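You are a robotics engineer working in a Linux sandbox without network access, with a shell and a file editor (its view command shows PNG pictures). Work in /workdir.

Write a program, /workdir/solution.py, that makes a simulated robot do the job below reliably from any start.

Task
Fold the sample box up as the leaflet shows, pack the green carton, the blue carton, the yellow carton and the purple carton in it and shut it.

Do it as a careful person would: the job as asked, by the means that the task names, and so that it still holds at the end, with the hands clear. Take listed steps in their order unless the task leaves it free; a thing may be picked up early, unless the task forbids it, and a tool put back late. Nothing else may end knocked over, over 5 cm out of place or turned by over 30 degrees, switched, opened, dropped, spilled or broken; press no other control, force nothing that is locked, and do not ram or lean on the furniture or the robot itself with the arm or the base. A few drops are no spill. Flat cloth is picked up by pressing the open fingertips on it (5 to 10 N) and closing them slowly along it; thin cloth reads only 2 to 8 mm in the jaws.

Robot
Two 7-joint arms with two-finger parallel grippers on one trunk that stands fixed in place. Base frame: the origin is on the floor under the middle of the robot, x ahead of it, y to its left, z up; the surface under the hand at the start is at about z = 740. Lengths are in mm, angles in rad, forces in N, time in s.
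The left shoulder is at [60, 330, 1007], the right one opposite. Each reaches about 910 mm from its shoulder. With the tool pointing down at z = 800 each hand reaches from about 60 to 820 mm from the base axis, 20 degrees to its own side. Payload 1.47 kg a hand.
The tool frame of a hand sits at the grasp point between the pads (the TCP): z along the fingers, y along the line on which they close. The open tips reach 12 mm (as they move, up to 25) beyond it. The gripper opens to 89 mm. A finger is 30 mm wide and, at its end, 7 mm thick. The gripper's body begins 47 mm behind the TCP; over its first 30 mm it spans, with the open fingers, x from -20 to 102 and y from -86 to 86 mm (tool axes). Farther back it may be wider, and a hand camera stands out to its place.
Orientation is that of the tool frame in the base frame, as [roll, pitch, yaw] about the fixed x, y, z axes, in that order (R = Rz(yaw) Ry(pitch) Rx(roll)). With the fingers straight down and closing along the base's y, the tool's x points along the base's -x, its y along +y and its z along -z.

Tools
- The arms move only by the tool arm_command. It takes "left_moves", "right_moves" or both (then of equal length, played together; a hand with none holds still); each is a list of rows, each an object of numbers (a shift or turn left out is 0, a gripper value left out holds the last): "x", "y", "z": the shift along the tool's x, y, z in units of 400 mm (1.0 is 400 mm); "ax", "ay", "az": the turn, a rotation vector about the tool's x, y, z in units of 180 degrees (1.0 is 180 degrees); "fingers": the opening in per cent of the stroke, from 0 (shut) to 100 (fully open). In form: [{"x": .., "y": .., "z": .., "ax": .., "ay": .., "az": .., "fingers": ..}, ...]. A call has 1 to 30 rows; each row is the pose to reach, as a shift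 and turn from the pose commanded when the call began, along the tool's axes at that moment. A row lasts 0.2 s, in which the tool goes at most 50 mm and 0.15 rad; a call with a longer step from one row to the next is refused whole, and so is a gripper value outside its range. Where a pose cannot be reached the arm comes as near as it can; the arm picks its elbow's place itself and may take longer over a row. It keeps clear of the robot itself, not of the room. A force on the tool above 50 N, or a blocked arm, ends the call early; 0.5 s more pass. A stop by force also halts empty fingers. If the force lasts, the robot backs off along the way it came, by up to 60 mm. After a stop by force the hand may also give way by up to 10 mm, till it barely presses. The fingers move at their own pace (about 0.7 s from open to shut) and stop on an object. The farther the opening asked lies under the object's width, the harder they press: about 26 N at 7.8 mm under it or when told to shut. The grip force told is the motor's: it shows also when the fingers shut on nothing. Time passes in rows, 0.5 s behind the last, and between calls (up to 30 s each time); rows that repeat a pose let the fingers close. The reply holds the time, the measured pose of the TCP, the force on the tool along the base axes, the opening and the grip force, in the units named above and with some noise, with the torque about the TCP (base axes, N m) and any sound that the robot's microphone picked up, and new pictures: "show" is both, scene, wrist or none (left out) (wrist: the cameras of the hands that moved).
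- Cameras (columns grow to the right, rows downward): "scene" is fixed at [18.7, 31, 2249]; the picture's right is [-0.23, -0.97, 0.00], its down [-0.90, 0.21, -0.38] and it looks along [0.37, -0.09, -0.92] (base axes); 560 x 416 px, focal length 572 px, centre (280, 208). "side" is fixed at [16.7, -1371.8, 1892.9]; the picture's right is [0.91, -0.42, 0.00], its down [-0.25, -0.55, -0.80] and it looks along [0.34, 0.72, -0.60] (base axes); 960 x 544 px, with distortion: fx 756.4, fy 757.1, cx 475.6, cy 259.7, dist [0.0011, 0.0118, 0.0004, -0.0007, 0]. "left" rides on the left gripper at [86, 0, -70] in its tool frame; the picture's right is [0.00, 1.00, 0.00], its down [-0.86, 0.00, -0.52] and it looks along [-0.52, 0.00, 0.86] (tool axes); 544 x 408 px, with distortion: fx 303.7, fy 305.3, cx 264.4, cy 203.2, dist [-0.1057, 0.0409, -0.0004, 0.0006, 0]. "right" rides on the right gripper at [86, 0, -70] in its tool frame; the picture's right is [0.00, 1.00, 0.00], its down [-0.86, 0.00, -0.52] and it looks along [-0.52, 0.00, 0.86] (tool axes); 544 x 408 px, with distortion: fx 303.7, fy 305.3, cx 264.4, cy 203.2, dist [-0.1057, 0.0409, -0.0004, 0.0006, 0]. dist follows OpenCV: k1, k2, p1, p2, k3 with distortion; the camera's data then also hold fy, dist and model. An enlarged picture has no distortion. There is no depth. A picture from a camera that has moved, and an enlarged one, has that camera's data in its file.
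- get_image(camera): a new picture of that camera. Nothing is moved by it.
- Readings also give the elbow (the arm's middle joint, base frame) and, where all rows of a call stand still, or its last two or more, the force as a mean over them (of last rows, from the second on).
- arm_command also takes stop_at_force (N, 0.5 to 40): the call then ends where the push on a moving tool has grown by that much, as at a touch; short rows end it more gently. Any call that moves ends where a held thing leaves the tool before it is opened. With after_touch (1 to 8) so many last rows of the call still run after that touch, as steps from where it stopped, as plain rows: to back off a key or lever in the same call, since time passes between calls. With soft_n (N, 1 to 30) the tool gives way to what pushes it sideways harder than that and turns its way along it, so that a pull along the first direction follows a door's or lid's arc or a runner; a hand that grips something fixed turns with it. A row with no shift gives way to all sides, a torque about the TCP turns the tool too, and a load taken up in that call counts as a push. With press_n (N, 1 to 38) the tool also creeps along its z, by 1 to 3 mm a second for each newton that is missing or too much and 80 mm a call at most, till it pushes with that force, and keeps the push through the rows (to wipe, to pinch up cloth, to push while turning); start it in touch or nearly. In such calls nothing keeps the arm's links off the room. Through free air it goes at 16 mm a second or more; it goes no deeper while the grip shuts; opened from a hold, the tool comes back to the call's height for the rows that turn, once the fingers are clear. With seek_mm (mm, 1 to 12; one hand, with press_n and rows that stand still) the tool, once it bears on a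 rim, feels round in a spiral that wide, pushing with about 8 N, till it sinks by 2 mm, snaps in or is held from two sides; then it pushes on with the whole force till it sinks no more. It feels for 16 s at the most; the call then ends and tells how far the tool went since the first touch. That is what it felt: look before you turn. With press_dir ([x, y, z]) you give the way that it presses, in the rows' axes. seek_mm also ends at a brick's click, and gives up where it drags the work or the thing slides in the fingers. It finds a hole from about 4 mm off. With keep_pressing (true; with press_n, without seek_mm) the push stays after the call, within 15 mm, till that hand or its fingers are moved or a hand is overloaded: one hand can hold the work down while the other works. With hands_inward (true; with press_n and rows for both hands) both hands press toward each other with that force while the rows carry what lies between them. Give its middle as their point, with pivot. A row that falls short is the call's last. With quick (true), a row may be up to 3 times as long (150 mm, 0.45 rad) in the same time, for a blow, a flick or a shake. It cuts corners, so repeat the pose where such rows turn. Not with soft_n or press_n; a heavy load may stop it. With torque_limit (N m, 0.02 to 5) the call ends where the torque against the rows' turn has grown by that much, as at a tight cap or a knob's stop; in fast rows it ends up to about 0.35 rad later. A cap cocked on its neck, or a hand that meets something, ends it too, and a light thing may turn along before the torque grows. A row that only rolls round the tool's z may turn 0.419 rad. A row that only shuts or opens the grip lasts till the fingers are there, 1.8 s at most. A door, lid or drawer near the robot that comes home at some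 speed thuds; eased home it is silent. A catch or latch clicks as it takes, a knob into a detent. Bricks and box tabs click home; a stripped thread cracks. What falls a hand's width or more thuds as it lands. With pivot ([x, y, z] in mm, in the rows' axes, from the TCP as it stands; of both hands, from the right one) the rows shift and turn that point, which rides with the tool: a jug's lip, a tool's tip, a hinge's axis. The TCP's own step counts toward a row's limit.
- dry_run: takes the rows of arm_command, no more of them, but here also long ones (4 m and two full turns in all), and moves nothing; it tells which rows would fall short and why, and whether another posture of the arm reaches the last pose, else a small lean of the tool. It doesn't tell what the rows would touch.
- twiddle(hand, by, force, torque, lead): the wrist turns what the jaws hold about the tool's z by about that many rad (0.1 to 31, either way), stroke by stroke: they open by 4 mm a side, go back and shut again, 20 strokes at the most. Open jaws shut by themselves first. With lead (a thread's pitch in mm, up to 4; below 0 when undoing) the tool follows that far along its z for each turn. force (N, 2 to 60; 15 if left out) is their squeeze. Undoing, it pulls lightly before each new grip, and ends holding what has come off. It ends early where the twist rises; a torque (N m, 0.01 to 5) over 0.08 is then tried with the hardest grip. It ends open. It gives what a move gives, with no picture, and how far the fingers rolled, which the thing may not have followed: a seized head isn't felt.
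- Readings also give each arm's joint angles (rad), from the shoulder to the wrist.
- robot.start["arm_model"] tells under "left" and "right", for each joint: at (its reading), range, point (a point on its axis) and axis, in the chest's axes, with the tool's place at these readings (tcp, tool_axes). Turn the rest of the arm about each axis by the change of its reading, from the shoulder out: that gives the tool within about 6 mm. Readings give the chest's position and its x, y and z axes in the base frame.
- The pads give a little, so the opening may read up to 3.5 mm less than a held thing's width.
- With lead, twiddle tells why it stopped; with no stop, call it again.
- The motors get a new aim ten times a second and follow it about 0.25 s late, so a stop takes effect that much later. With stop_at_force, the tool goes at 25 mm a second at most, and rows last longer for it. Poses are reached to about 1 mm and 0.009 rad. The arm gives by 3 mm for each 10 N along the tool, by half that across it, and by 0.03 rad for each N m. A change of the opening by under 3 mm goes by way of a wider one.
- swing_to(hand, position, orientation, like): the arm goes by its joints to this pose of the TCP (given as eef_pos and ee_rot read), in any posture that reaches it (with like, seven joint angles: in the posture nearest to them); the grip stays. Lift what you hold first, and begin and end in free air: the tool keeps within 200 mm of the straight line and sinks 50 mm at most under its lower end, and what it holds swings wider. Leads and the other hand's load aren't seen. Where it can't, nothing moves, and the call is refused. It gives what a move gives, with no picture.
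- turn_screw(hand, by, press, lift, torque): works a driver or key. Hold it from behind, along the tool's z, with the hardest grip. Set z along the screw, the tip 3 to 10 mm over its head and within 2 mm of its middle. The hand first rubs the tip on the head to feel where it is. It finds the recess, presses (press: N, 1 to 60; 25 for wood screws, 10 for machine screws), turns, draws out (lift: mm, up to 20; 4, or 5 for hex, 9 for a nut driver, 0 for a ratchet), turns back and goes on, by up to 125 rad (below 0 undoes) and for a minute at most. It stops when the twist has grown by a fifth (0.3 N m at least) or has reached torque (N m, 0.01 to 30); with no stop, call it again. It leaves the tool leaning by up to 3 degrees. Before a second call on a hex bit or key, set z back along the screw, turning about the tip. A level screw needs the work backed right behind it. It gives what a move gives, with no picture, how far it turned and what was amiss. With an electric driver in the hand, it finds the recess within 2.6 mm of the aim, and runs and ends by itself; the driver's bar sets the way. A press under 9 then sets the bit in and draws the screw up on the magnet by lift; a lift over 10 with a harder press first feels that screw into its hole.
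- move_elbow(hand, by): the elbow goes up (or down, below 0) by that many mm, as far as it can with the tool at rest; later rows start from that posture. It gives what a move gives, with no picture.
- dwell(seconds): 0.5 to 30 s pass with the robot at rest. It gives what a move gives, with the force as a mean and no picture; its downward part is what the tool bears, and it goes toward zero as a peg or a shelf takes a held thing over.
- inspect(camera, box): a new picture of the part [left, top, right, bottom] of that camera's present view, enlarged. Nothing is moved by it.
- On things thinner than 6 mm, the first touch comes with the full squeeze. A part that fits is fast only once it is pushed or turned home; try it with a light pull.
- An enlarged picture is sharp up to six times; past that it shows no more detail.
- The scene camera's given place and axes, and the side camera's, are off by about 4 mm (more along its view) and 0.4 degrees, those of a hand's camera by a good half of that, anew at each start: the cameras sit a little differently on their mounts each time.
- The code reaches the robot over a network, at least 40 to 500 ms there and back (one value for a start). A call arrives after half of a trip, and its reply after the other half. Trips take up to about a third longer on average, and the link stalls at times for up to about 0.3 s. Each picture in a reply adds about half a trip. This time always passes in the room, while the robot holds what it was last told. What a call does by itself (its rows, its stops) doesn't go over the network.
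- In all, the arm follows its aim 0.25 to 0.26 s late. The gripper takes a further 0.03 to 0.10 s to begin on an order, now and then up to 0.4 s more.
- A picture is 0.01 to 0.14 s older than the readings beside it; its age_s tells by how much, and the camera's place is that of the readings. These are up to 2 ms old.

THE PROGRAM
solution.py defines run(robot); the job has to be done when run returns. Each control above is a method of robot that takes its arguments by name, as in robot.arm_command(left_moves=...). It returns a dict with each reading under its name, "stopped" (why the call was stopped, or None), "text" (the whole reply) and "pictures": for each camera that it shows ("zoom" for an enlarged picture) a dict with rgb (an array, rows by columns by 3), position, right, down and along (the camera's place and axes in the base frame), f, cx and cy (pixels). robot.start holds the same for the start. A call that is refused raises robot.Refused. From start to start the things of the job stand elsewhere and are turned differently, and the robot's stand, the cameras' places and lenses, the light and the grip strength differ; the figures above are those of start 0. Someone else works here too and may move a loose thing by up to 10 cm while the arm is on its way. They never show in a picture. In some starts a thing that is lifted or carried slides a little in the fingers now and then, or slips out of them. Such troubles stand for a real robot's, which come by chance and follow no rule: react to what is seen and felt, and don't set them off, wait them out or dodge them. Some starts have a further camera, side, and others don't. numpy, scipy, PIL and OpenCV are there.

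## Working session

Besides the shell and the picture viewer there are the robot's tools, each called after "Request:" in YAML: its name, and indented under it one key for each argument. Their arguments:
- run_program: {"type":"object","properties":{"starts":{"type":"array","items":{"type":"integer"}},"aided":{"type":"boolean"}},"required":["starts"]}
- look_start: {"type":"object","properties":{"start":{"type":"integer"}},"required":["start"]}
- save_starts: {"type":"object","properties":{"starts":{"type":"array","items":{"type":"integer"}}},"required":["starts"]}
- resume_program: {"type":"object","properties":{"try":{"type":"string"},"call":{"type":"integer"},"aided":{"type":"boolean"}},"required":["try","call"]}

Start 0 reads:
time_s: 0.0
left_eef_pos: [454.8, 662.4, 1009.6]
left_ee_rot: [3.141, 0.0, -3.141]
left_force: [1.6, -0.6, -0.2]
left_ft_torque: [0.01, -0.02, 0.03]
left_width: 88.6
left_grip_force: 0.1
left_joint angles: [-0.648, 0.133, -0.056, 1.759, 0.007, 1.251, 2.436]
left_elbow: [129.6, 385.7, 1290.7]
right_eef_pos: [430.3, -169.8, 1025.9]
right_ee_rot: [-3.141, 0.0, -3.141]
right_force: [0.5, 0.7, 0.0]
right_ft_torque: [-0.02, 0.02, 0.01]
right_width: 88.8
right_grip_force: 0.0
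right_joint angles: [1.44, -0.424, -0.874, 2.122, -0.333, 1.316, -2.443]
right_elbow: [88.5, -424.8, 1288.0]
chest position: [-0.2, -0.1, 1006.9]
chest axes: [[1.0, 0.0004, 0.0], [-0.0004, 1.0, 0.0], [0.0, 0.0, 1.0]]
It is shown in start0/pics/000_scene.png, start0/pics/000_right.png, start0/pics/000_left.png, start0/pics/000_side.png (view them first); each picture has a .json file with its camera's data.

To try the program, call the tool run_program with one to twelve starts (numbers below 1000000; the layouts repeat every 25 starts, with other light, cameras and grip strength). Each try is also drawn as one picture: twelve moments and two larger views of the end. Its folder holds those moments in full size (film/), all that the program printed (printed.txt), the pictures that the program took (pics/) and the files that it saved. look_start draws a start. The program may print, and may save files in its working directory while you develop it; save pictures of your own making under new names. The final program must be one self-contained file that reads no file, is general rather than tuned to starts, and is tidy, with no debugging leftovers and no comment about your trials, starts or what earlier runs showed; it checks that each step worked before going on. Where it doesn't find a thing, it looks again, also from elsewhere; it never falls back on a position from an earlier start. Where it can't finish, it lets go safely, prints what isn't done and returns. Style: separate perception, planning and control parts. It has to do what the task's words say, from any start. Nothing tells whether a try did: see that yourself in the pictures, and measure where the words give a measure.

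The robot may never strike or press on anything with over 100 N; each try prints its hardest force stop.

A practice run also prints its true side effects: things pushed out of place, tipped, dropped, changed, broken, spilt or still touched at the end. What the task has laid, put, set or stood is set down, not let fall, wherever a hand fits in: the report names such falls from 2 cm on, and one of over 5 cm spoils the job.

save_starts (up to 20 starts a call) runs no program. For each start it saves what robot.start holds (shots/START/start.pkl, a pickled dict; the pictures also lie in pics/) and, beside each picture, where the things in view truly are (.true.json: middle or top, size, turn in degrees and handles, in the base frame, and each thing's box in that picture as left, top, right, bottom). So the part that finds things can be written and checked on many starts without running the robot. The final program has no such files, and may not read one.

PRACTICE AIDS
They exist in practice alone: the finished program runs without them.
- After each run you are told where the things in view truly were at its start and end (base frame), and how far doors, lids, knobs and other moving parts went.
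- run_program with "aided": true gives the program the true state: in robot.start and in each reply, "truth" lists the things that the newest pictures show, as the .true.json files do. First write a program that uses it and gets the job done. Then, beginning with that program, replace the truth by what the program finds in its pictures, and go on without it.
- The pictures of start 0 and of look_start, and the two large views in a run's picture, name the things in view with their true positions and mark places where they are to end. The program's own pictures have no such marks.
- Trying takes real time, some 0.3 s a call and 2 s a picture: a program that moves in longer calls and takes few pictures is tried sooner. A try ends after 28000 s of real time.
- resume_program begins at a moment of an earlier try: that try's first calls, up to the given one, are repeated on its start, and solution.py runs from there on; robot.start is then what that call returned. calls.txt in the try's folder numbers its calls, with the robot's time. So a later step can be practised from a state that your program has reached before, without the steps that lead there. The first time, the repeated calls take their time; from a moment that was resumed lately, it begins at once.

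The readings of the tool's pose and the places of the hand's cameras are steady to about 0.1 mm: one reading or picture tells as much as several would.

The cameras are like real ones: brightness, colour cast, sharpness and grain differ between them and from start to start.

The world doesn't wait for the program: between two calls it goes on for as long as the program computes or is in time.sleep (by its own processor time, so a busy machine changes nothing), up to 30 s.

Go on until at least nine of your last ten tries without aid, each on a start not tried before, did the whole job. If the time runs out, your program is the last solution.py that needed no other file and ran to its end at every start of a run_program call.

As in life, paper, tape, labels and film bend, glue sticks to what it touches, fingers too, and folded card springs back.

```bash
cd /workdir; ls -laR . | head -50; cat start0/pics/*.json; nproc; free -g; python3 -V; pip list 2>/dev/null
```

```text
.:
total 16
drwxr-xr-x  4 agent agent 4096 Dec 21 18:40 .
drwxr-xr-x 22 root  root  4096 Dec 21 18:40 ..
drwxr-xr-x  2 agent agent 4096 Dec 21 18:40 pics
drwxr-xr-x  3 agent agent 4096 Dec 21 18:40 start0

./pics:
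total 8
drwxr-xr-x 2 agent agent 4096 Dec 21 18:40 .
drwxr-xr-x 4 agent agent 4096 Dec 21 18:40 ..

./start0:
total 12
drwxr-xr-x 3 agent agent 4096 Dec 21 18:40 .
drwxr-xr-x 4 agent agent 4096 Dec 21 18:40 ..
drwxr-xr-x 2 agent agent 4096 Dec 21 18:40 pics

./start0/pics:
total 1564
drwxr-xr-x 2 agent agent   4096 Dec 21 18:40 .
drwxr-xr-x 3 agent agent   4096 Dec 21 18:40 ..
-rw-r--r-- 1 agent agent    269 Jan  1  1970 000_left.json
-rw-r--r-- 1 agent agent 238720 Jan  1  1970 000_left.png
-rw-r--r-- 1 agent agent    275 Jan  1  1970 000_right.json
-rw-r--r-- 1 agent agent 289823 Jan  1  1970 000_right.png
-rw-r--r-- 1 agent agent    194 Jan  1  1970 000_scene.json
-rw-r--r-- 1 agent agent 335686 Jan  1  1970 000_scene.png
-rw-r--r-- 1 agent agent    274 Jan  1  1970 000_side.json
-rw-r--r-- 1 agent agent 706529 Jan  1  1970 000_side.png
{"position": [369.2, 663.5, 1079.3], "right": [-0.0007, 1.0, -0.0008], "down": [0.856, 0.001, 0.517], "along": [0.517, -0.0003, -0.856], "f": 303.7, "cx": 264.4, "cy": 203.2, "fy": 305.3, "dist": [-0.1057, 0.0409, -0.0004, 0.0006, 0], "model": "radial", "age_s": 0.038}{"position": [344.7, -169.2, 1095.4], "right": [-0.0012, 1.0, -0.0007], "down": [0.8561, 0.0013, 0.5169], "along": [0.5169, -0.0001, -0.8561], "f": 303.7, "cx": 264.4, "cy": 203.2, "fy": 305.3, "dist": [-0.1057, 0.0409, -0.0004, 0.0006, 0], "model": "radial", "age_s": 0.023}{"position": [18.7, 31.0, 2249.0], "right": [-0.2265, -0.974, 0.0], "down": [-0.8995, 0.2092, -0.3836], "along": [0.3736, -0.0869, -0.9235], "f": 571.5, "cx": 280.0, "cy": 208.0, "age_s": 0.044}{"position": [16.7, -1371.8, 1892.9], "right": [0.9068, -0.4215, 0.0], "down": [-0.2537, -0.5459, -0.7985], "along": [0.3366, 0.7241, -0.602], "f": 756.4, "cx": 475.6, "cy": 259.7, "fy": 757.1, "dist": [0.0011,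 0.0118, 0.0004, -0.0007, 0], "model": "radial", "age_s": 0.041}2
               total        used        free      shared  buff/cache   available
Mem:               3           0           3           0           0           3
Swap:              0           0           0
Python 3.13.15
```

View /workdir/start0/pics/000_scene.png

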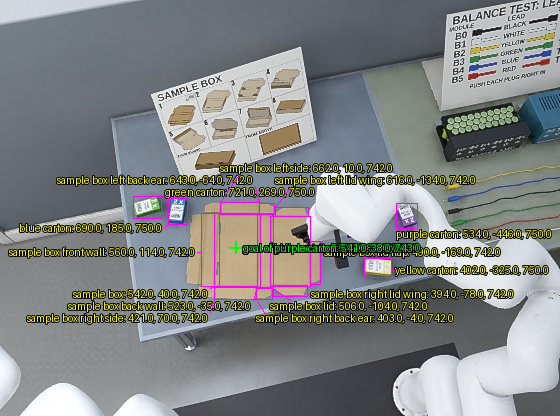

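View /workdir/start0/pics/000_side.png

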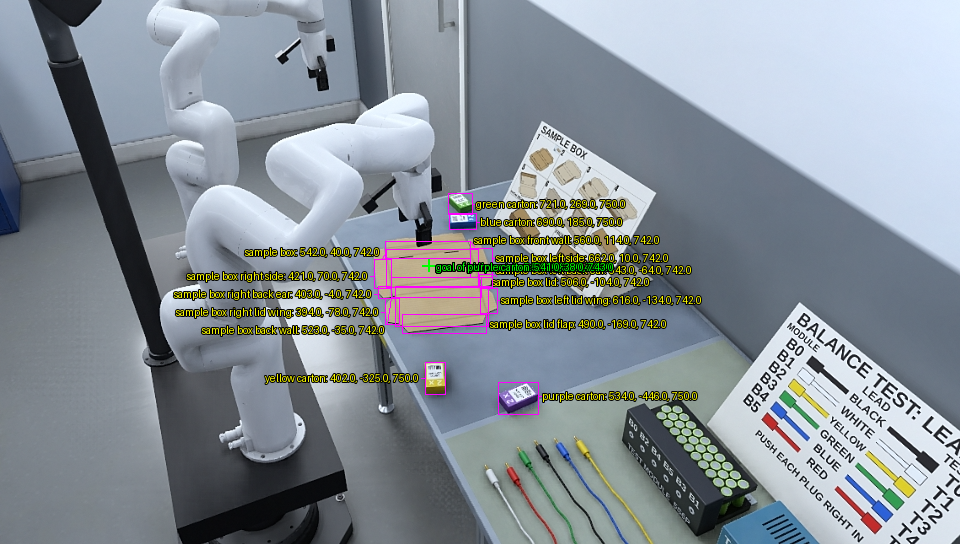

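View /workdir/start0/pics/000_left.png

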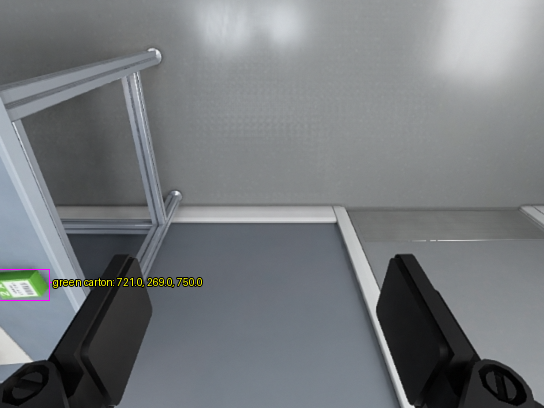

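View /workdir/start0/pics/000_right.png

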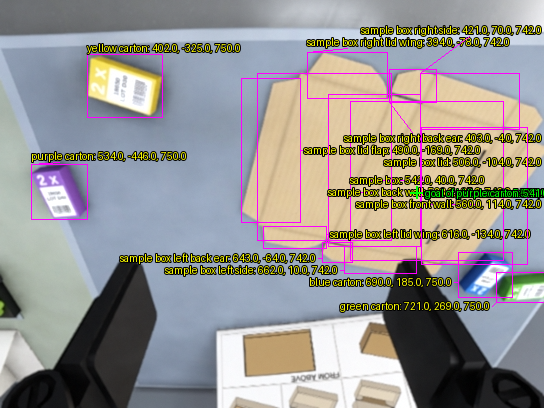

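Request:
save_starts:
  starts: [0,1,2,3,4,5,6,7,8,9,10,11,12,13,14,15,16,17,18,19]

```text
shots/0: start.pkl, pics/000_scene.true.json, pics/000_right.true.json, pics/000_left.true.json, pics/000_side.true.json
shots/1: start.pkl, pics/000_scene.true.json, pics/000_right.true.json, pics/000_left.true.json, pics/000_side.true.json
shots/2: start.pkl, pics/000_scene.true.json, pics/000_right.true.json, pics/000_left.true.json, pics/000_side.true.json
shots/3: start.pkl, pics/000_scene.true.json, pics/000_right.true.json, pics/000_left.true.json, pics/000_side.true.json
shots/4: start.pkl, pics/000_scene.true.json, pics/000_right.true.json, pics/000_left.true.json, pics/000_side.true.json
shots/5: start.pkl, pics/000_scene.true.json, pics/000_right.true.json, pics/000_left.true.json, pics/000_side.true.json
shots/6: start.pkl, pics/000_scene.true.json, pics/000_right.true.json, pics/000_left.true.json, pics/000_side.true.json
shots/7: start.pkl, pics/000_scene.true.json, pics/000_right.true.json, pics/000_left.true.json, pics/000_side.true.json
shots/8: start.pkl, pics/000_scene.true.json, pics/000_right.true.json, pics/000_left.true.json, pics/000_side.true.json
shots/9: start.pkl, pics/000_scene.true.json, pics/000_right.true.json, pics/000_left.true.json, pics/000_side.true.json
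shots/10: start.pkl, pics/000_scene.true.json, pics/000_right.true.json, pics/000_left.true.json, pics/000_side.true.json
shots/11: start.pkl, pics/000_scene.true.json, pics/000_right.true.json, pics/000_left.true.json, pics/000_side.true.json
shots/12: start.pkl, pics/000_scene.true.json, pics/000_right.true.json, pics/000_left.true.json, pics/000_side.true.json
shots/13: start.pkl, pics/000_scene.true.json, pics/000_right.true.json, pics/000_left.true.json, pics/000_side.true.json
shots/14: start.pkl, pics/000_scene.true.json, pics/000_right.true.json, pics/000_left.true.json, pics/000_side.true.json
shots/15: start.pkl, pics/000_scene.true.json, pics/000_right.true.json, pics/000_left.true.json, pics/000_side.true.json
shots/16: start.pkl, pics/000_scene.true.json, pics/000_right.true.json, pics/000_left.true.json, pics/000_side.true.json
shots/17: start.pkl, pics/000_scene.true.json, pics/000_right.true.json, pics/000_left.true.json, pics/000_side.true.json
shots/18: start.pkl, pics/000_scene.true.json, pics/000_right.true.json, pics/000_left.true.json, pics/000_side.true.json
shots/19: start.pkl, pics/000_scene.true.json, pics/000_right.true.json, pics/000_left.true.json, pics/000_side.true.json
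```

Request:
save_starts:
  starts: [20,21,22,23,24]

```text
shots/20: start.pkl, pics/000_scene.true.json, pics/000_right.true.json, pics/000_left.true.json, pics/000_side.true.json
shots/21: start.pkl, pics/000_scene.true.json, pics/000_right.true.json, pics/000_left.true.json, pics/000_side.true.json
shots/22: start.pkl, pics/000_scene.true.json, pics/000_right.true.json, pics/000_left.true.json, pics/000_side.true.json
shots/23: start.pkl, pics/000_scene.true.json, pics/000_right.true.json, pics/000_left.true.json, pics/000_side.true.json
shots/24: start.pkl, pics/000_scene.true.json, pics/000_right.true.json, pics/000_left.true.json, pics/000_side.true.json
```

```bash
cd /workdir; ls -R shots/0; cat shots/0/pics/000_scene.true.json; python3 -c "
import pickle
d=pickle.load(open('shots/0/start.pkl','rb'))
for k,v in d.items():
    if k=='pictures':
        for c,p in v.items(): print(c,{a:(b if a!='rgb' else b.shape) for a,b in p.items()})
    else: print(k,repr(v))
"; python3 -c "import numpy,scipy,cv2,PIL;print(numpy.__version__,scipy.__version__,cv2.__version__,PIL.__version__)"; python3 -c "import matplotlib"; python3 -c "import mujoco"; which gcc g++
```

```text
shots/0:
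pics
start.pkl

shots/0/pics:
000_left.json
000_left.png
000_left.true.json
000_right.json
000_right.png
000_right.true.json
000_scene.json
000_scene.png
000_scene.true.json
000_side.json
000_side.png
000_side.true.json
{"time_s": 0.0, "things": [{"name": "sample box", "centre": [542.0, 40.0, 742.0], "size": [213.0, 118.0, 3.0], "yaw": 166.0, "tilt": 0, "foot_top_z": [740.0, 743.0], "box": [214, 213, 260, 287]}, {"name": "green carton", "centre": [721.0, 269.0, 750.0], "size": [40.0, 70.0, 21.0], "yaw": -174.0, "tilt": 0, "foot_top_z": [740.0, 761.0], "box": [133, 196, 161, 218]}, {"name": "sample box inside", "top": [541.0, 38.0, 743.0], "size": [186.0, 81.0], "yaw": 166.0}, {"name": "blue carton", "centre": [690.0, 185.0, 750.0], "size": [40.0, 70.0, 21.0], "yaw": -108.0, "tilt": 0, "foot_top_z": [740.0, 761.0], "box": [168, 198, 187, 224]}, {"name": "yellow carton", "centre": [402.0, -325.0, 750.0], "size": [40.0, 70.0, 21.0], "yaw": 160.0, "tilt": 0, "foot_top_z": [740.0, 761.0], "box": [364, 258, 391, 277]}, {"name": "purple carton", "centre": [534.0, -446.0, 750.0], "size": [40.0, 70.0, 21.0], "yaw": 95.0, "tilt": 0, "foot_top_z": [740.0, 761.0], "box": [396, 203, 417, 228]}, {"name": "sample box lid flap", "centre": [490.0, -169.0, 742.0], "handles": [[488.0, -175.0, 742.0]], "moves": "turns", "axis": [-0.97, 0.24, 0.0], "pivot": [493.0, -156.0, 742.0], "now": -0.0, "shut_open": [90.0, 0.0], "box": [310, 241, 320, 284]}, {"name": "sample box right lid wing", "centre": [394.0, -78.0, 742.0], "handles": [[386.0, -84.0, 742.0]], "moves": "turns", "axis": [0.24, 0.97, 0.0], "pivot": [407.0, -79.0, 742.0], "now": 0.0, "shut_open": [90.0, 0.0], "box": [273, 285, 307, 296]}, {"name": "sample box lid", "centre": [506.0, -104.0, 742.0], "moves": "turns", "axis": [-0.97, 0.24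, 0.0], "pivot": [519.0, -51.0, 741.0], "now": 0.0, "shut_open": [90.0, 0.0], "box": [270, 216, 310, 286]}, {"name": "sample box back wall", "centre": [523.0, -35.0, 742.0], "moves": "turns", "axis": [-0.97, 0.24, 0.0], "pivot": [527.0, -17.0, 742.0], "now": -0.0, "shut_open": [90.0, 0.0], "box": [257, 214, 273, 287]}, {"name": "sample box right back ear", "centre": [403.0, -4.0, 742.0], "handles": [[404.0, -19.0, 742.0]], "moves": "turns", "axis": [-0.97, 0.24, 0.0], "pivot": [407.0, 16.0, 742.0], "now": 0.0, "shut_open": [90.0, 0.0], "box": [256, 288, 272, 299]}, {"name": "sample box left lid wing", "centre": [616.0, -134.0, 742.0], "handles": [[621.0, -142.0, 742.0]], "moves": "turns", "axis": [-0.24, -0.97, 0.0], "pivot": [605.0, -129.0, 742.0], "now": 0.0, "shut_open": [90.0, 0.0], "box": [275, 207, 308, 216]}, {"name": "sample box left back ear", "centre": [643.0, -64.0, 742.0], "handles": [[633.0, -76.0, 742.0]], "moves": "turns", "axis": [-0.97, 0.24, 0.0], "pivot": [649.0, -44.0, 742.0], "now": 0.0, "shut_open": [90.0, 0.0], "box": [259, 203, 274, 213]}, {"name": "sample box right side", "centre": [421.0, 70.0, 742.0], "moves": "turns", "axis": [0.24, 0.97, 0.0], "pivot": [438.0, 66.0, 742.0], "now": -0.0, "shut_open": [90.0, 0.0], "box": [214, 286, 256, 299]}, {"name": "sample box left side", "centre": [662.0, 10.0, 742.0], "moves": "turns", "axis": [-0.24, -0.97, 0.0], "pivot": [645.0, 14.0, 742.0], "now": -0.0, "shut_open": [90.0, 0.0], "box": [220, 202, 259, 214]}, {"name": "sample box front wall", "centre": [560.0, 114.0, 742.0], "moves": "turns", "axis": [0.97, -0.24, 0.0], "pivot": [556.0, 97.0, 742.0], "now": -0.0, "shut_open": [90.0, 0.0], "box": [201, 213, 219, 286]}]}stopped None
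text 'time_s: 0.0\nleft_eef_pos: [454.8, 662.4, 1009.6]\nleft_ee_rot: [3.141, 0.0, -3.141]\nleft_force: [1.6, -0.6, -0.2]\nleft_ft_torque: [0.01, -0.02, 0.03]\nleft_width: 88.6\nleft_grip_force: 0.1\nleft_joint angles: [-0.648, 0.133, -0.056, 1.759, 0.007, 1.251, 2.436]\nleft_elbow: [129.6, 385.7, 1290.7]\nright_eef_pos: [430.3, -169.8, 1025.9]\nright_ee_rot: [-3.141, 0.0, -3.141]\nright_force: [0.5, 0.7, 0.0]\nright_ft_torque: [-0.02, 0.02, 0.01]\nright_width: 88.8\nright_grip_force: 0.0\nright_joint angles: [1.44, -0.424, -0.874, 2.122, -0.333, 1.316, -2.443]\nright_elbow: [88.5, -424.8, 1288.0]\nchest position: [-0.2, -0.1, 1006.9]\nchest axes: [[1.0, 0.0004, 0.0], [-0.0004, 1.0, 0.0], [0.0, 0.0, 1.0]]'
time_s 0.0
left_eef_pos [454.8, 662.4, 1009.6]
left_ee_rot [3.141, 0.0, -3.141]
left_force [1.6, -0.6, -0.2]
left_ft_torque [0.01, -0.02, 0.03]
left_width 88.6
left_grip_force 0.1
left_joint angles [-0.648, 0.133, -0.056, 1.759, 0.007, 1.251, 2.436]
left_elbow [129.6, 385.7, 1290.7]
right_eef_pos [430.3, -169.8, 1025.9]
right_ee_rot [-3.141, 0.0, -3.141]
right_force [0.5, 0.7, 0.0]
right_ft_torque [-0.02, 0.02, 0.01]
right_width 88.8
right_grip_force 0.0
right_joint angles [1.44, -0.424, -0.874, 2.122, -0.333, 1.316, -2.443]
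right_elbow [88.5, -424.8, 1288.0]
chest position [-0.2, -0.1, 1006.9]
chest axes [[1.0, 0.0004, 0.0], [-0.0004, 1.0, 0.0], [0.0, 0.0, 1.0]]
scene {'position': array([  18.7,   31. , 2249. ]), 'right': array([-0.2265, -0.974 ,  0.    ]), 'down': array([-0.8995,  0.2092, -0.3836]), 'along': array([ 0.3736, -0.0869, -0.9235]), 'f': 571.5, 'cx': 280.0, 'cy': 208.0, 'age_s': 0.044, 'rgb': (416, 560, 3)}
right {'position': array([ 344.7, -169.2, 1095.4]), 'right': array([-1.2e-03,  1.0e+00, -7.0e-04]), 'down': array([0.8561, 0.0013, 0.5169]), 'along': array([ 5.169e-01, -1.000e-04, -8.561e-01]), 'f': 303.7, 'cx': 264.4, 'cy': 203.2, 'fy': 305.3, 'dist': array([-0.1057,  0.0409, -0.0004,  0.0006,  0.    ]), 'model': 'radial', 'age_s': 0.023, 'rgb': (408, 544, 3)}
left {'position': array([ 369.2,  663.5, 1079.3]), 'right': array([-7.e-04,  1.e+00, -8.e-04]), 'down': array([0.856, 0.001, 0.517]), 'along': array([ 5.17e-01, -3.00e-04, -8.56e-01]), 'f': 303.7, 'cx': 264.4, 'cy': 203.2, 'fy': 305.3, 'dist': array([-0.1057,  0.0409, -0.0004,  0.0006,  0.    ]), 'model': 'radial', 'age_s': 0.038, 'rgb': (408, 544, 3)}
side {'position': array([   16.7, -1371.8,  1892.9]), 'right': array([ 0.9068, -0.4215,  0.    ]), 'down': array([-0.2537, -0.5459, -0.7985]), 'along': array([ 0.3366,  0.7241, -0.602 ]), 'f': 756.4, 'cx': 475.6, 'cy': 259.7, 'fy': 757.1, 'dist': array([ 0.0011,  0.0118,  0.0004, -0.0007,  0.    ]), 'model': 'radial', 'age_s': 0.041, 'rgb': (544, 960, 3)}
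arm_model {'left': {'at': [-0.64664, 0.13265, -0.0562, 1.75842, 0.00785, 1.25088, 2.43683], 'range': [[-3.05433, 3.05433], [-2.02458, 2.05949], [-3.05433, 3.05433], [-0.05236, 3.15905], [-3.05433, 3.05433], [-1.65806, 3.10669], [-3.05433, 3.05433]], 'point': [[60.0, 330.0, 0.0], [60.0, 330.0, 0.0], [90.9, 353.3, 290.4], [130.6, 387.0, 283.5], [397.2, 613.0, 249.3], [397.2, 613.0, 249.3], [455.1, 662.2, 152.3]], 'axis': [[0.0, 0.0, -1.0], [-0.6025, 0.7981, 0.0], [-0.1055, -0.0796, -0.9912], [-0.646, 0.7633, 0.0074], [-0.7231, -0.615, 0.3146], [-0.6479, 0.7618, 0.0], [0.0, 0.0, 1.0]], 'slides': [False, False, False, False, False, False, False], 'tcp': [455.1, 662.2, 2.5], 'tool_axes': [[-1.0, 0.0, 0.0], [0.0, 1.0, 0.0], [0.0, 0.0, -1.0]]}, 'right': {'at': [1.43972, -0.42499, -0.87371, 2.12215, -0.33283, 1.31615, -2.44294], 'range': [[-3.05433, 3.05433], [-2.02458, 2.05949], [-3.05433, 3.05433], [-0.05236, 3.15905], [-3.05433, 3.05433], [-1.65806, 3.10669], [-3.05433, 3.05433]], 'point': [[60.0, -330.0, 0.0], [60.0, -330.0, 0.0], [44.2, -449.8, 266.9], [88.1, -424.6, 280.8], [372.3, -218.8, 265.5], [372.3, -218.8, 265.5], [430.5, -169.9, 168.5]], 'axis': [[0.0, 0.0, 1.0], [-0.9914, 0.1308, 0.0], [-0.0539, -0.4088, 0.911], [-0.5452, 0.7764, 0.3161], [0.7409, 0.6227, -0.2517], [-0.6434, 0.7655, 0.0], [0.0001, 0.0001, -1.0]], 'slides': [False, False, False, False, False, False, False], 'tcp': [430.5, -169.9, 18.7], 'tool_axes': [[-1.0, -0.0003, -0.0001], [-0.0003, 1.0, 0.0001], [0.0001, 0.0001, -1.0]]}}
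2.3.5 1.16.1 4.12.0 12.3.0Traceback (most recent call last):
  File "<string>", line 1, in <module>
    import matplotlib
ModuleNotFoundError: No module named 'matplotlib'
which: no gcc in (/usr/local/sbin:/usr/local/bin:/usr/sbin:/usr/bin:/sbin:/bin)
which: no g++ in (/usr/local/sbin:/usr/local/bin:/usr/sbin:/usr/bin:/sbin:/bin)
```

```bash
cd /workdir; mkdir -p dev; cat > dev/mont.py <<'E'
import sys,cv2,numpy as np
def mont(files,out,cols=4,scale=1.0,labels=None):
    ims=[cv2.imread(f) if isinstance(f,str) else f for f in files]
    ims=[cv2.resize(i,None,fx=scale,fy=scale,interpolation=cv2.INTER_AREA if scale<1 else cv2.INTER_CUBIC) for i in ims]
    h=max(i.shape[0] for i in ims);w=max(i.shape[1] for i in ims)
    rows=(len(ims)+cols-1)//cols
    M=np.zeros((rows*h,cols*w,3),np.uint8)
    for k,i in enumerate(ims):
        r,c=divmod(k,cols);M[r*h:r*h+i.shape[0],c*w:c*w+i.shape[1]]=i
        t=labels[k] if labels else (files[k].split('/')[-1] if isinstance(files[k],str) else str(k))
        cv2.putText(M,t,(c*w+4,r*h+16),0,0.5,(0,0,255),1,cv2.LINE_AA)
    cv2.imwrite(out,M)
if __name__=='__main__':
    mont(sys.argv[4:],sys.argv[1],int(sys.argv[2]),float(sys.argv[3]))
E
python3 - <<'E'
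import sys,json,pickle,numpy as np
sys.path.insert(0,'dev')
from mont import mont
mont([f'shots/{i}/pics/000_scene.png' for i in range(12)],'dev/m1.png',4,0.85,[str(i) for i in range(12)])
mont([f'shots/{i}/pics/000_scene.png' for i in range(12,25)],'dev/m2.png',4,0.85,[str(i) for i in range(12,25)])
for i in range(25):
    t={x['name']:x for x in json.load(open(f'shots/{i}/pics/000_scene.true.json'))['things']}
    d=pickle.load(open(f'shots/{i}/start.pkl','rb'))
    b=t['sample box']
    print(i,b['centre'],b['size'],b['yaw'],t['sample box inside']['size'],[(k.split()[0][0],v['centre'][:2],v['yaw']) for k,v in t.items() if 'carton' in k],[v['size'] for k,v in t.items() if 'carton' in k][:1],list(d['pictures']))
E
```

```text
0 [542.0, 40.0, 742.0] [213.0, 118.0, 3.0] 166.0 [186.0, 81.0] [('g', [721.0, 269.0], -174.0), ('b', [690.0, 185.0], -108.0), ('y', [402.0, -325.0], 160.0), ('p', [534.0, -446.0], 95.0)] [[40.0, 70.0, 21.0]] ['scene', 'right', 'left', 'side']
1 [497.0, -16.0, 742.0] [213.0, 118.0, 3.0] -104.0 [186.0, 81.0] [('g', [589.0, 359.0], 60.0), ('b', [499.0, 359.0], -24.0), ('y', [444.0, -201.0], -6.0), ('p', [636.0, -271.0], 81.0)] [[40.0, 70.0, 21.0]] ['scene', 'right', 'left', 'side']
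2 [499.0, 14.0, 742.0] [213.0, 118.0, 3.0] -168.0 [186.0, 81.0] [('g', [355.0, 225.0], -40.0), ('b', [450.0, 253.0], -64.0), ('y', [604.0, -256.0], -156.0), ('p', [437.0, -400.0], -165.0)] [[40.0, 70.0, 21.0]] ['scene', 'right', 'left', 'side']
3 [452.0, 17.0, 742.0] [213.0, 118.0, 3.0] -110.0 [186.0, 81.0] [('g', [474.0, 304.0], -178.0), ('b', [613.0, 238.0], -61.0), ('y', [584.0, -167.0], -137.0), ('p', [642.0, -291.0], -169.0)] [[40.0, 70.0, 21.0]] ['scene', 'right', 'left', 'side']
4 [509.0, 84.0, 742.0] [213.0, 118.0, 3.0] 106.0 [186.0, 81.0] [('g', [356.0, 209.0], -44.0), ('b', [564.0, 355.0], 145.0), ('y', [319.0, -161.0], -156.0), ('p', [355.0, -285.0], 162.0)] [[40.0, 70.0, 21.0]] ['scene', 'right', 'left', 'side']
5 [640.0, 69.0, 742.0] [213.0, 118.0, 3.0] 125.0 [186.0, 81.0] [('g', [774.0, 256.0], -131.0), ('b', [490.0, 219.0], -8.0), ('y', [615.0, -331.0], 86.0), ('p', [719.0, -234.0], 11.0)] [[40.0, 70.0, 21.0]] ['scene', 'right', 'left', 'side']
6 [509.0, 2.0, 742.0] [213.0, 118.0, 3.0] 87.0 [186.0, 81.0] [('g', [382.0, 224.0], 72.0), ('b', [493.0, 257.0], -120.0), ('y', [569.0, -295.0], 54.0), ('p', [478.0, -194.0], -120.0)] [[40.0, 70.0, 21.0]] ['scene', 'right', 'left', 'side']
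7 [591.0, 56.0, 742.0] [213.0, 118.0, 3.0] 109.0 [186.0, 81.0] [('g', [636.0, 253.0], -13.0), ('b', [477.0, 309.0], 62.0), ('y', [491.0, -197.0], 11.0), ('p', [729.0, -212.0], -141.0)] [[40.0, 70.0, 21.0]] ['scene', 'right', 'left', 'side']
8 [444.0, 73.0, 741.0] [213.0, 118.0, 3.0] -71.0 [186.0, 81.0] [('g', [402.0, 367.0], 86.0), ('b', [546.0, 334.0], -12.0), ('y', [351.0, -163.0], 176.0), ('p', [544.0, -171.0], 76.0)] [[40.0, 70.0, 21.0]] ['scene', 'right', 'left', 'side']
9 [533.0, -64.0, 742.0] [213.0, 118.0, 3.0] -6.0 [186.0, 81.0] [('g', [462.0, 305.0], -125.0), ('b', [299.0, 86.0], 61.0), ('y', [401.0, -208.0], 83.0), ('p', [510.0, -222.0], -107.0)] [[40.0, 70.0, 21.0]] ['scene', 'right', 'left', 'side']
10 [545.0, -47.0, 742.0] [213.0, 118.0, 3.0] -74.0 [186.0, 81.0] [('g', [560.0, 207.0], 161.0), ('b', [579.0, 323.0], 61.0), ('y', [533.0, -317.0], -98.0), ('p', [627.0, -213.0], 114.0)] [[40.0, 70.0, 21.0]] ['scene', 'right', 'left', 'side']
11 [469.0, 33.0, 741.0] [213.0, 118.0, 3.0] -87.0 [186.0, 81.0] [('g', [609.0, 268.0], 91.0), ('b', [501.0, 304.0], -3.0), ('y', [682.0, -224.0], -24.0), ('p', [582.0, -298.0], -108.0)] [[40.0, 70.0, 21.0]] ['scene', 'right', 'left', 'side']
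12 [598.0, 15.0, 742.0] [213.0, 118.0, 3.0] -63.0 [186.0, 81.0] [('g', [563.0, 297.0], 41.0), ('b', [785.0, 309.0], -59.0), ('y', [578.0, -175.0], 51.0), ('p', [621.0, -316.0], 88.0)] [[40.0, 70.0, 21.0]] ['scene', 'right', 'left', 'side']
13 [554.0, 138.0, 742.0] [213.0, 118.0, 3.0] 168.0 [186.0, 81.0] [('g', [495.0, 354.0], 74.0), ('b', [394.0, 305.0], -140.0), ('y', [467.0, -247.0], 56.0), ('p', [345.0, -44.0], 29.0)] [[40.0, 70.0, 21.0]] ['scene', 'right', 'left', 'side']
14 [503.0, 1.0, 742.0] [213.0, 118.0, 3.0] 17.0 [186.0, 81.0] [('g', [297.0, 118.0], -18.0), ('b', [359.0, 295.0], -152.0), ('y', [551.0, -182.0], -78.0), ('p', [383.0, -237.0], -25.0)] [[40.0, 70.0, 21.0]] ['scene', 'right', 'left', 'side']
15 [600.0, -101.0, 742.0] [213.0, 118.0, 3.0] -136.0 [186.0, 81.0] [('g', [594.0, 247.0], 14.0), ('b', [502.0, 130.0], -5.0), ('y', [457.0, -274.0], -105.0), ('p', [789.0, -338.0], 101.0)] [[40.0, 70.0, 21.0]] ['scene', 'right', 'left', 'side']
16 [479.0, -120.0, 741.0] [213.0, 118.0, 3.0] -55.0 [186.0, 81.0] [('g', [387.0, 188.0], 95.0), ('b', [503.0, 171.0], -22.0), ('y', [570.0, -396.0], 98.0), ('p', [563.0, -309.0], -22.0)] [[40.0, 70.0, 21.0]] ['scene', 'right', 'left', 'side']
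17 [469.0, -56.0, 742.0] [213.0, 118.0, 3.0] -154.0 [186.0, 81.0] [('g', [437.0, 207.0], 157.0), ('b', [610.0, 133.0], -146.0), ('y', [620.0, -317.0], -130.0), ('p', [656.0, 7.0], 36.0)] [[40.0, 70.0, 21.0]] ['scene', 'right', 'left', 'side']
18 [596.0, -17.0, 742.0] [213.0, 118.0, 3.0] 156.0 [186.0, 81.0] [('g', [435.0, 176.0], -142.0), ('b', [686.0, 222.0], -162.0), ('y', [435.0, -269.0], 127.0), ('p', [534.0, -332.0], 180.0)] [[40.0, 70.0, 21.0]] ['scene', 'right', 'left', 'side']
19 [646.0, 81.0, 742.0] [213.0, 118.0, 3.0] 170.0 [186.0, 81.0] [('g', [508.0, 365.0], 177.0), ('b', [625.0, 368.0], 72.0), ('y', [552.0, -177.0], 107.0), ('p', [657.0, -252.0], -46.0)] [[40.0, 70.0, 21.0]] ['scene', 'right', 'left', 'side']
20 [504.0, -45.0, 742.0] [213.0, 118.0, 3.0] 56.0 [186.0, 81.0] [('g', [655.0, 122.0], 86.0), ('b', [480.0, 220.0], -27.0), ('y', [498.0, -388.0], 92.0), ('p', [668.0, -326.0], 54.0)] [[40.0, 70.0, 21.0]] ['scene', 'right', 'left', 'side']
21 [392.0, 76.0, 742.0] [213.0, 118.0, 3.0] 161.0 [186.0, 81.0] [('g', [610.0, 322.0], -50.0), ('b', [366.0, 302.0], -175.0), ('y', [521.0, -268.0], -91.0), ('p', [319.0, -286.0], -29.0)] [[40.0, 70.0, 21.0]] ['scene', 'right', 'left', 'side']
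22 [421.0, 94.0, 742.0] [213.0, 118.0, 3.0] -75.0 [186.0, 81.0] [('g', [387.0, 315.0], 5.0), ('b', [470.0, 280.0], 55.0), ('y', [484.0, -247.0], 114.0), ('p', [696.0, -115.0], -73.0)] [[40.0, 70.0, 21.0]] ['scene', 'right', 'left', 'side']
23 [597.0, 49.0, 742.0] [213.0, 118.0, 3.0] 76.0 [186.0, 81.0] [('g', [606.0, 242.0], -95.0), ('b', [465.0, 304.0], -130.0), ('y', [448.0, -344.0], -95.0), ('p', [609.0, -181.0], 75.0)] [[40.0, 70.0, 21.0]] ['scene', 'right', 'left', 'side']
24 [558.0, -20.0, 742.0] [213.0, 118.0, 3.0] -81.0 [186.0, 81.0] [('g', [674.0, 197.0], 159.0), ('b', [772.0, 156.0], -33.0), ('y', [475.0, -242.0], 95.0), ('p', [620.0, -279.0], 35.0)] [[40.0, 70.0, 21.0]] ['scene', 'right', 'left', 'side']
```

View /workdir/dev/m1.png

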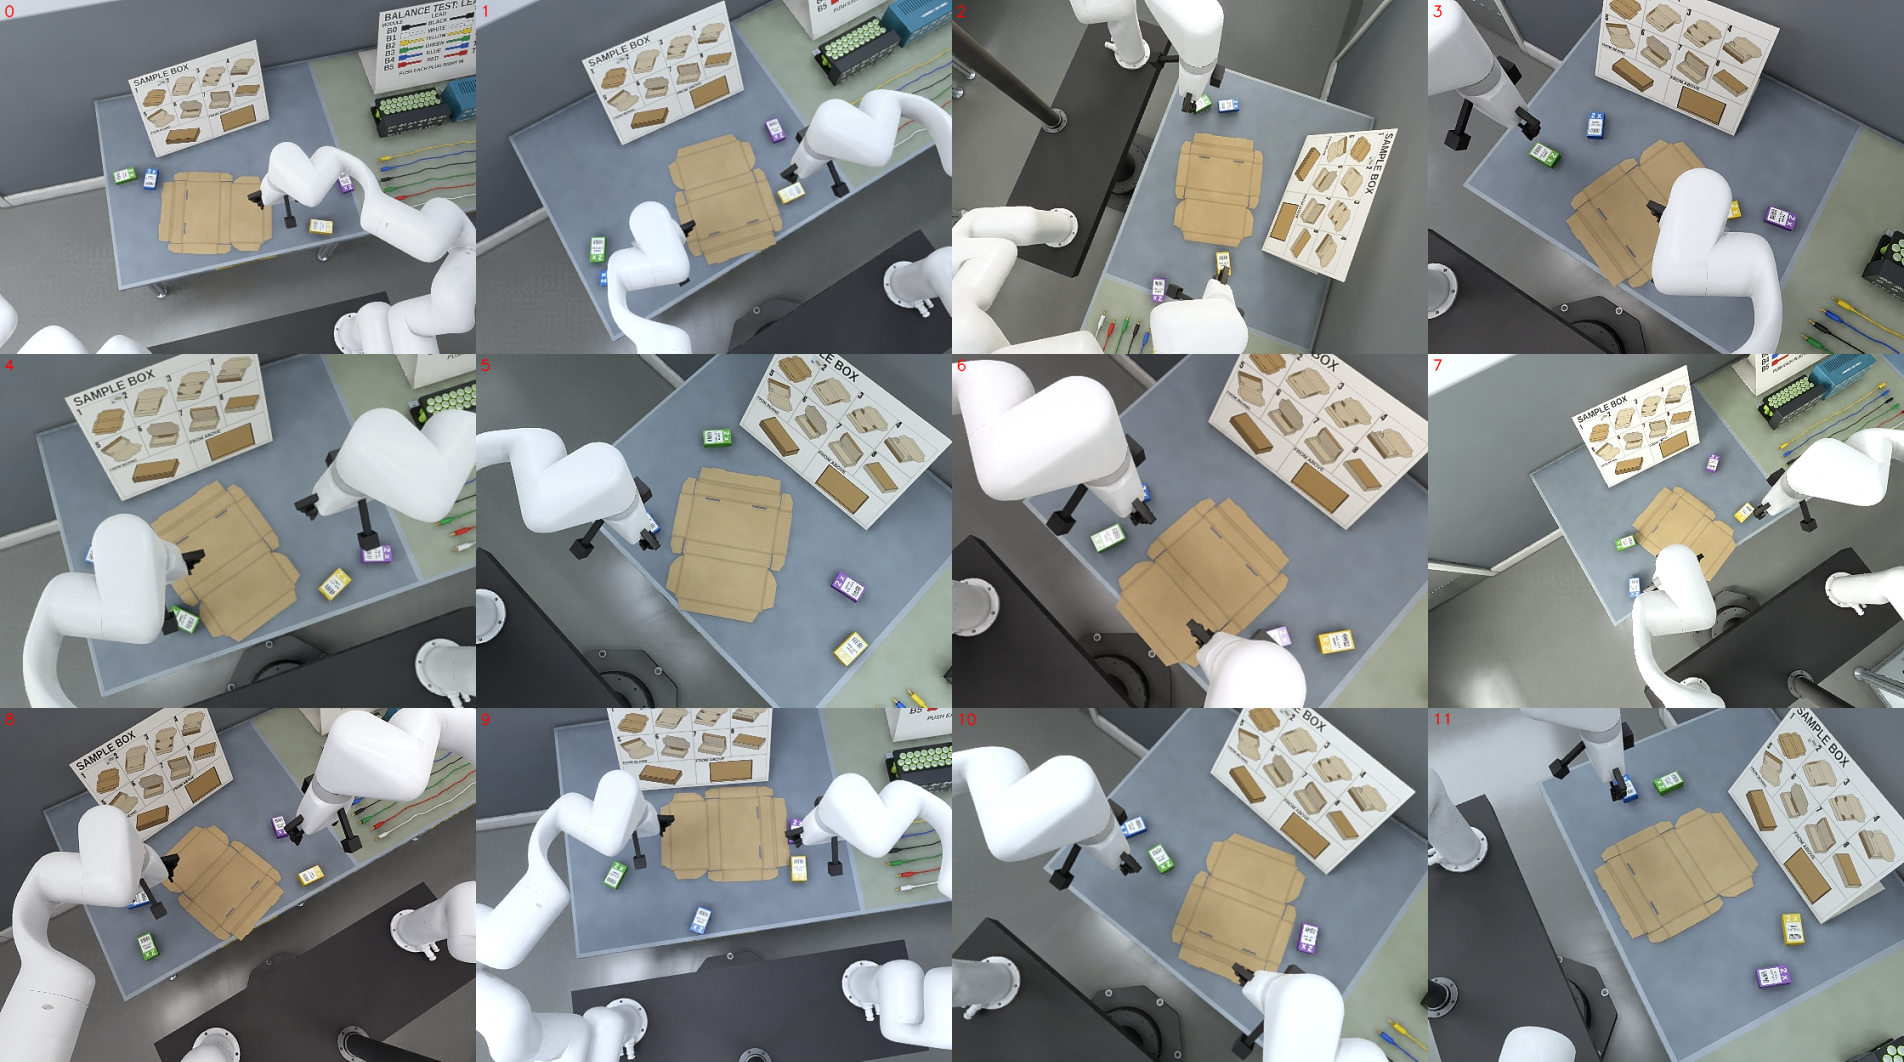

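```bash
cd /workdir; cat > solution.py <<'E'
import numpy as np, json
def run(robot):
    print([k for k in dir(robot) if not k.startswith('_')])
    print(json.dumps(robot.start.get('truth'))[:6000])
    r=robot.inspect(camera='scene',box=[280,0,560,210])
    r=robot.inspect(camera='scene',box=[330,10,450,100])
    r=robot.inspect(camera='scene',box=[400,50,520,140])
    r=robot.inspect(camera='scene',box=[440,80,560,170])
    r=robot.inspect(camera='scene',box=[310,60,430,150])
    r=robot.inspect(camera='scene',box=[380,110,500,200])
    r=robot.inspect(camera='scene',box=[180,125,420,325])
    print({k:v for k,v in r['pictures']['zoom'].items() if k!='rgb'}, r['pictures']['zoom']['rgb'].shape)
    print(r['text'])
E
```

```text
(no output)
```

Request:
run_program:
  starts: [5]
  aided: true

```text
start 5: the program ran to its end; ended at 1 s after 7 calls; force stops 0; side effects: none; picture: runs/003_start5/film.png
truly, at the start (base frame, mm): sample box middle [640.0, 69.0, 742.0], turned 125.0 degrees; green carton middle [774.0, 256.0, 750.0], turned -131.0 degrees; sample box inside top [639.0, 68.0, 743.0], turned 125.0 degrees; blue carton middle [490.0, 219.0, 750.0], turned -8.0 degrees; yellow carton middle [615.0, -331.0, 750.0], turned 86.0 degrees; purple carton middle [719.0, -234.0, 750.0], turned 11.0 degrees; sample box right back ear middle [507.0, 128.0, 742.0], turned to 0.0 degrees (shut 90.0, open 0.0); sample box right lid wing middle [451.0, 78.0, 742.0], turned to 0.0 degrees (shut 90.0, open 0.0); sample box right side middle [569.0, 171.0, 742.0], turned to -0.0 degrees (shut 90.0, open 0.0); red plug middle [490.0, -506.0, 746.0], turned 177.0 degrees; white plug middle [453.0, -494.0, 746.0], turned 177.0 degrees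; sample box lid middle [518.0, -15.0, 742.0], turned to 0.0 degrees (shut 90.0, open 0.0); sample box back wall middle [577.0, 25.0, 742.0], turned to -0.0 degrees (shut 90.0, open 0.0); green plug middle [527.0, -482.0, 746.0], turned 177.0 degrees; sample box right front ear middle [633.0, 215.0, 742.0], turned to -0.0 degrees (shut 90.0, open 0.0); sample box lid flap middle [463.0, -54.0, 742.0], turned to -0.0 degrees (shut 90.0, open 0.0)
truly, at the end (base frame, mm): sample box middle [640.0, 69.0, 742.0], turned 125.0 degrees; green carton middle [774.0, 256.0, 750.0], turned -131.0 degrees; sample box inside top [639.0, 68.0, 743.0], turned 125.0 degrees; blue carton middle [490.0, 219.0, 750.0], turned -8.0 degrees; yellow carton middle [615.0, -331.0, 750.0], turned 86.0 degrees; purple carton middle [719.0, -234.0, 750.0], turned 11.0 degrees; sample box right back ear middle [507.0, 128.0, 742.0], turned to 0.0 degrees (shut 90.0, open 0.0); sample box right lid wing middle [451.0, 78.0, 742.0], turned to 0.0 degrees (shut 90.0, open 0.0); sample box right side middle [569.0, 171.0, 742.0], turned to -0.0 degrees (shut 90.0, open 0.0); red plug middle [490.0, -506.0, 746.0], turned 177.0 degrees; white plug middle [453.0, -494.0, 746.0], turned 177.0 degrees; sample box lid middle [518.0, -15.0, 742.0], turned to 0.0 degrees (shut 90.0, open 0.0); sample box back wall middle [577.0, 25.0, 742.0], turned to -0.0 degrees (shut 90.0, open 0.0); green plug middle [527.0, -482.0, 746.0], turned 177.0 degrees; sample box right front ear middle [633.0, 215.0, 742.0], turned to -0.0 degrees (shut 90.0, open 0.0); sample box lid flap middle [463.0, -54.0, 742.0], turned to -0.0 degrees (shut 90.0, open 0.0)
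truly, parts that move: sample box right back ear turns from 90 (shut) to 0 (open) degrees: 0 at the start, 0 to 0 on the way, 0 at the end; sample box right lid wing turns from 90 (shut) to 0 (open) degrees: 0 at the start, 0 to 0 on the way, 0 at the end; sample box right side turns from 90 (shut) to 0 (open) degrees: -0 at the start, -0 to -0 on the way, -0 at the end; sample box lid turns from 90 (shut) to 0 (open) degrees: 0 at the start, 0 to 0 on the way, 0 at the end; sample box back wall turns from 90 (shut) to 0 (open) degrees: -0 at the start, -0 to -0 on the way, -0 at the end; sample box right front ear turns from 90 (shut) to 0 (open) degrees: -0 at the start, -0 to -0 on the way, -0 at the end; sample box lid flap turns from 90 (shut) to 0 (open) degrees: -0 at the start, -0 to -0 on the way, -0 at the end
, 21.0], "yaw": -8.0, "tilt": 0, "foot_top_z": [740.0, 761.0]}, {"name": "yellow carton", "centre": [615.0, -331.0, 750.0], "size": [40.0, 70.0, 21.0], "yaw": 86.0, "tilt": 0, "foot_top_z": [740.0, 761.0]}, {"name": "purple carton", "centre": [719.0, -234.0, 750.0], "size": [40.0, 70.0, 21.0], "yaw": 11.0, "tilt": 0, "foot_top_z": [740.0, 761.0]}, {"name": "sample box right back ear", "centre": [507.0, 128.0, 742.0], "handles": [[498.0, 116.0, 742.0]], "moves": "turns", "axis": [-0.57, 0.82, 0.0], "pivot": [523.0, 140.0, 742.0], "now": 0.0, "shut_open": [90.0, 0.0]}, {"name": "sample box right lid wing", "centre": [451.0, 78.0, 742.0], "handles": [[442.0, 79.0, 742.0]], "moves": "turns", "axis": [0.82, 0.57, 0.0], "pivot": [460.0, 69.0, 742.0], "now": 0.0, "shut_open": [90.0, 0.0]}, {"name": "sample box right side", "centre": [569.0, 171.0, 742.0], "moves": "turns", "axis": [0.82, 0.57, 0.0], "pivot": [580.0, 157.0, 742.0], "now": -0.0, "shut_open": [90.0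, 0.0]}, {"name": "red plug", "centre": [490.0, -506.0, 746.0], "size": [13.0, 13.0, 56.0], "yaw": 177.0, "tilt": 90, "foot_top_z": [740.0, 753.0]}, {"name": "white plug", "centre": [453.0, -494.0, 746.0], "size": [13.0, 13.0, 56.0], "yaw": 177.0, "tilt": 90, "foot_top_z": [740.0, 753.0]}, {"name": "sample box lid", "centre": [518.0, -15.0, 742.0], "moves": "turns", "axis": [-0.57, 0.82, 0.0], "pivot": [563.0, 16.0, 741.0], "now": 0.0, "shut_open": [90.0, 0.0]}, {"name": "sample box back wall", "centre": [577.0, 25.0, 742.0], "moves": "turns", "axis": [-0.57, 0.82, 0.0], "pivot": [592.0, 36.0, 742.0], "now": -0.0, "shut_open": [90.0, 0.0]}, {"name": "green plug", "centre": [527.0, -482.0, 746.0], "size": [13.0, 13.0, 56.0], "yaw": 177.0, "tilt": 90, "foot_top_z": [740.0, 753.0]}, {"name": "sample box right front ear", "centre": [633.0, 215.0, 742.0], "handles": [[648.0, 220.0, 742.0]], "moves": "turns", "axis": [0.57, -0.82, 0.0], "pivot": [615.0, 203.0, 742.0], "now": -0.0, "shut_open": [90.0, 0.0]}, {"name": "sample box lid flap", "centre": [463.0, -54.0, 742.0], "handles": [[458.0, -57.0, 742.0]], "moves": "turns", "axis": [-0.57, 0.82, 0.0], "pivot": [474.0, -46.0, 742.0], "now": -0.0, "shut_open": [90.0, 0.0]}]
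{'position': array([ 367.1, -135.7, 1891.6]), 'right': array([ 0.7068, -0.7074,  0.    ]), 'down': array([-0.6817, -0.6812, -0.267 ]), 'along': array([ 0.1889,  0.1887, -0.9637]), 'f': 1188.7, 'cx': 238.4, 'cy': 172.6, 'age_s': 0.081} (416, 560, 3)
2.08 times; it has an f, cx and cy of its own
```

```bash
cd /workdir; ls -R runs/003_start5; head -c 600 runs/003_start5/printed.txt; cat runs/003_start5/calls.txt; python3 dev/mont.py dev/m1.png 3 1.1 runs/003_start5/pics/00[1-6]*.png
```

```text
runs/003_start5:
calls.txt
film
film.png
pics
printed.txt
solution.py

runs/003_start5/film:
00_0s.png
01_0s.png
02_0s.png
03_0s.png
04_0s.png
05_0s.png
06_1s.png
07_1s.png
08_1s.png
09_1s.png
10_1s.png
11_1s.png

runs/003_start5/pics:
000_left.json
000_left.png
000_right.json
000_right.png
000_scene.json
000_scene.png
000_side.json
000_side.png
001_zoom.json
001_zoom.png
002_zoom.json
002_zoom.png
003_zoom.json
003_zoom.png
004_zoom.json
004_zoom.png
005_zoom.json
005_zoom.png
006_zoom.json
006_zoom.png
007_zoom.json
007_zoom.png
['Refused', 'start']
[{"name": "sample box", "centre": [640.0, 69.0, 742.0], "size": [213.0, 118.0, 3.0], "yaw": 125.0, "tilt": 0, "foot_top_z": [740.0, 743.0]}, {"name": "green carton", "centre": [774.0, 256.0, 750.0], "size": [40.0, 70.0, 21.0], "yaw": -131.0, "tilt": 0, "foot_top_z": [740.0, 761.0]}, {"name": "sample box inside", "top": [639.0, 68.0, 743.0], "size": [186.0, 81.0], "yaw": 125.0}, {"name": "blue carton", "centre": [490.0, 219.0, 750.0], "size": [40.0, 70.0, 21.0], "yaw": -8.0, "tilt": 0, "foot_top_z": [740.0, 761.0]}, {"name": "yellow carton", "centre": [615.0, -331.0, 750.0]1 0.1 s inspect
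2 0.2 s inspect
3 0.3 s inspect
4 0.4 s inspect
5 0.4 s inspect
6 0.5 s inspect
7 0.6 s inspect
```

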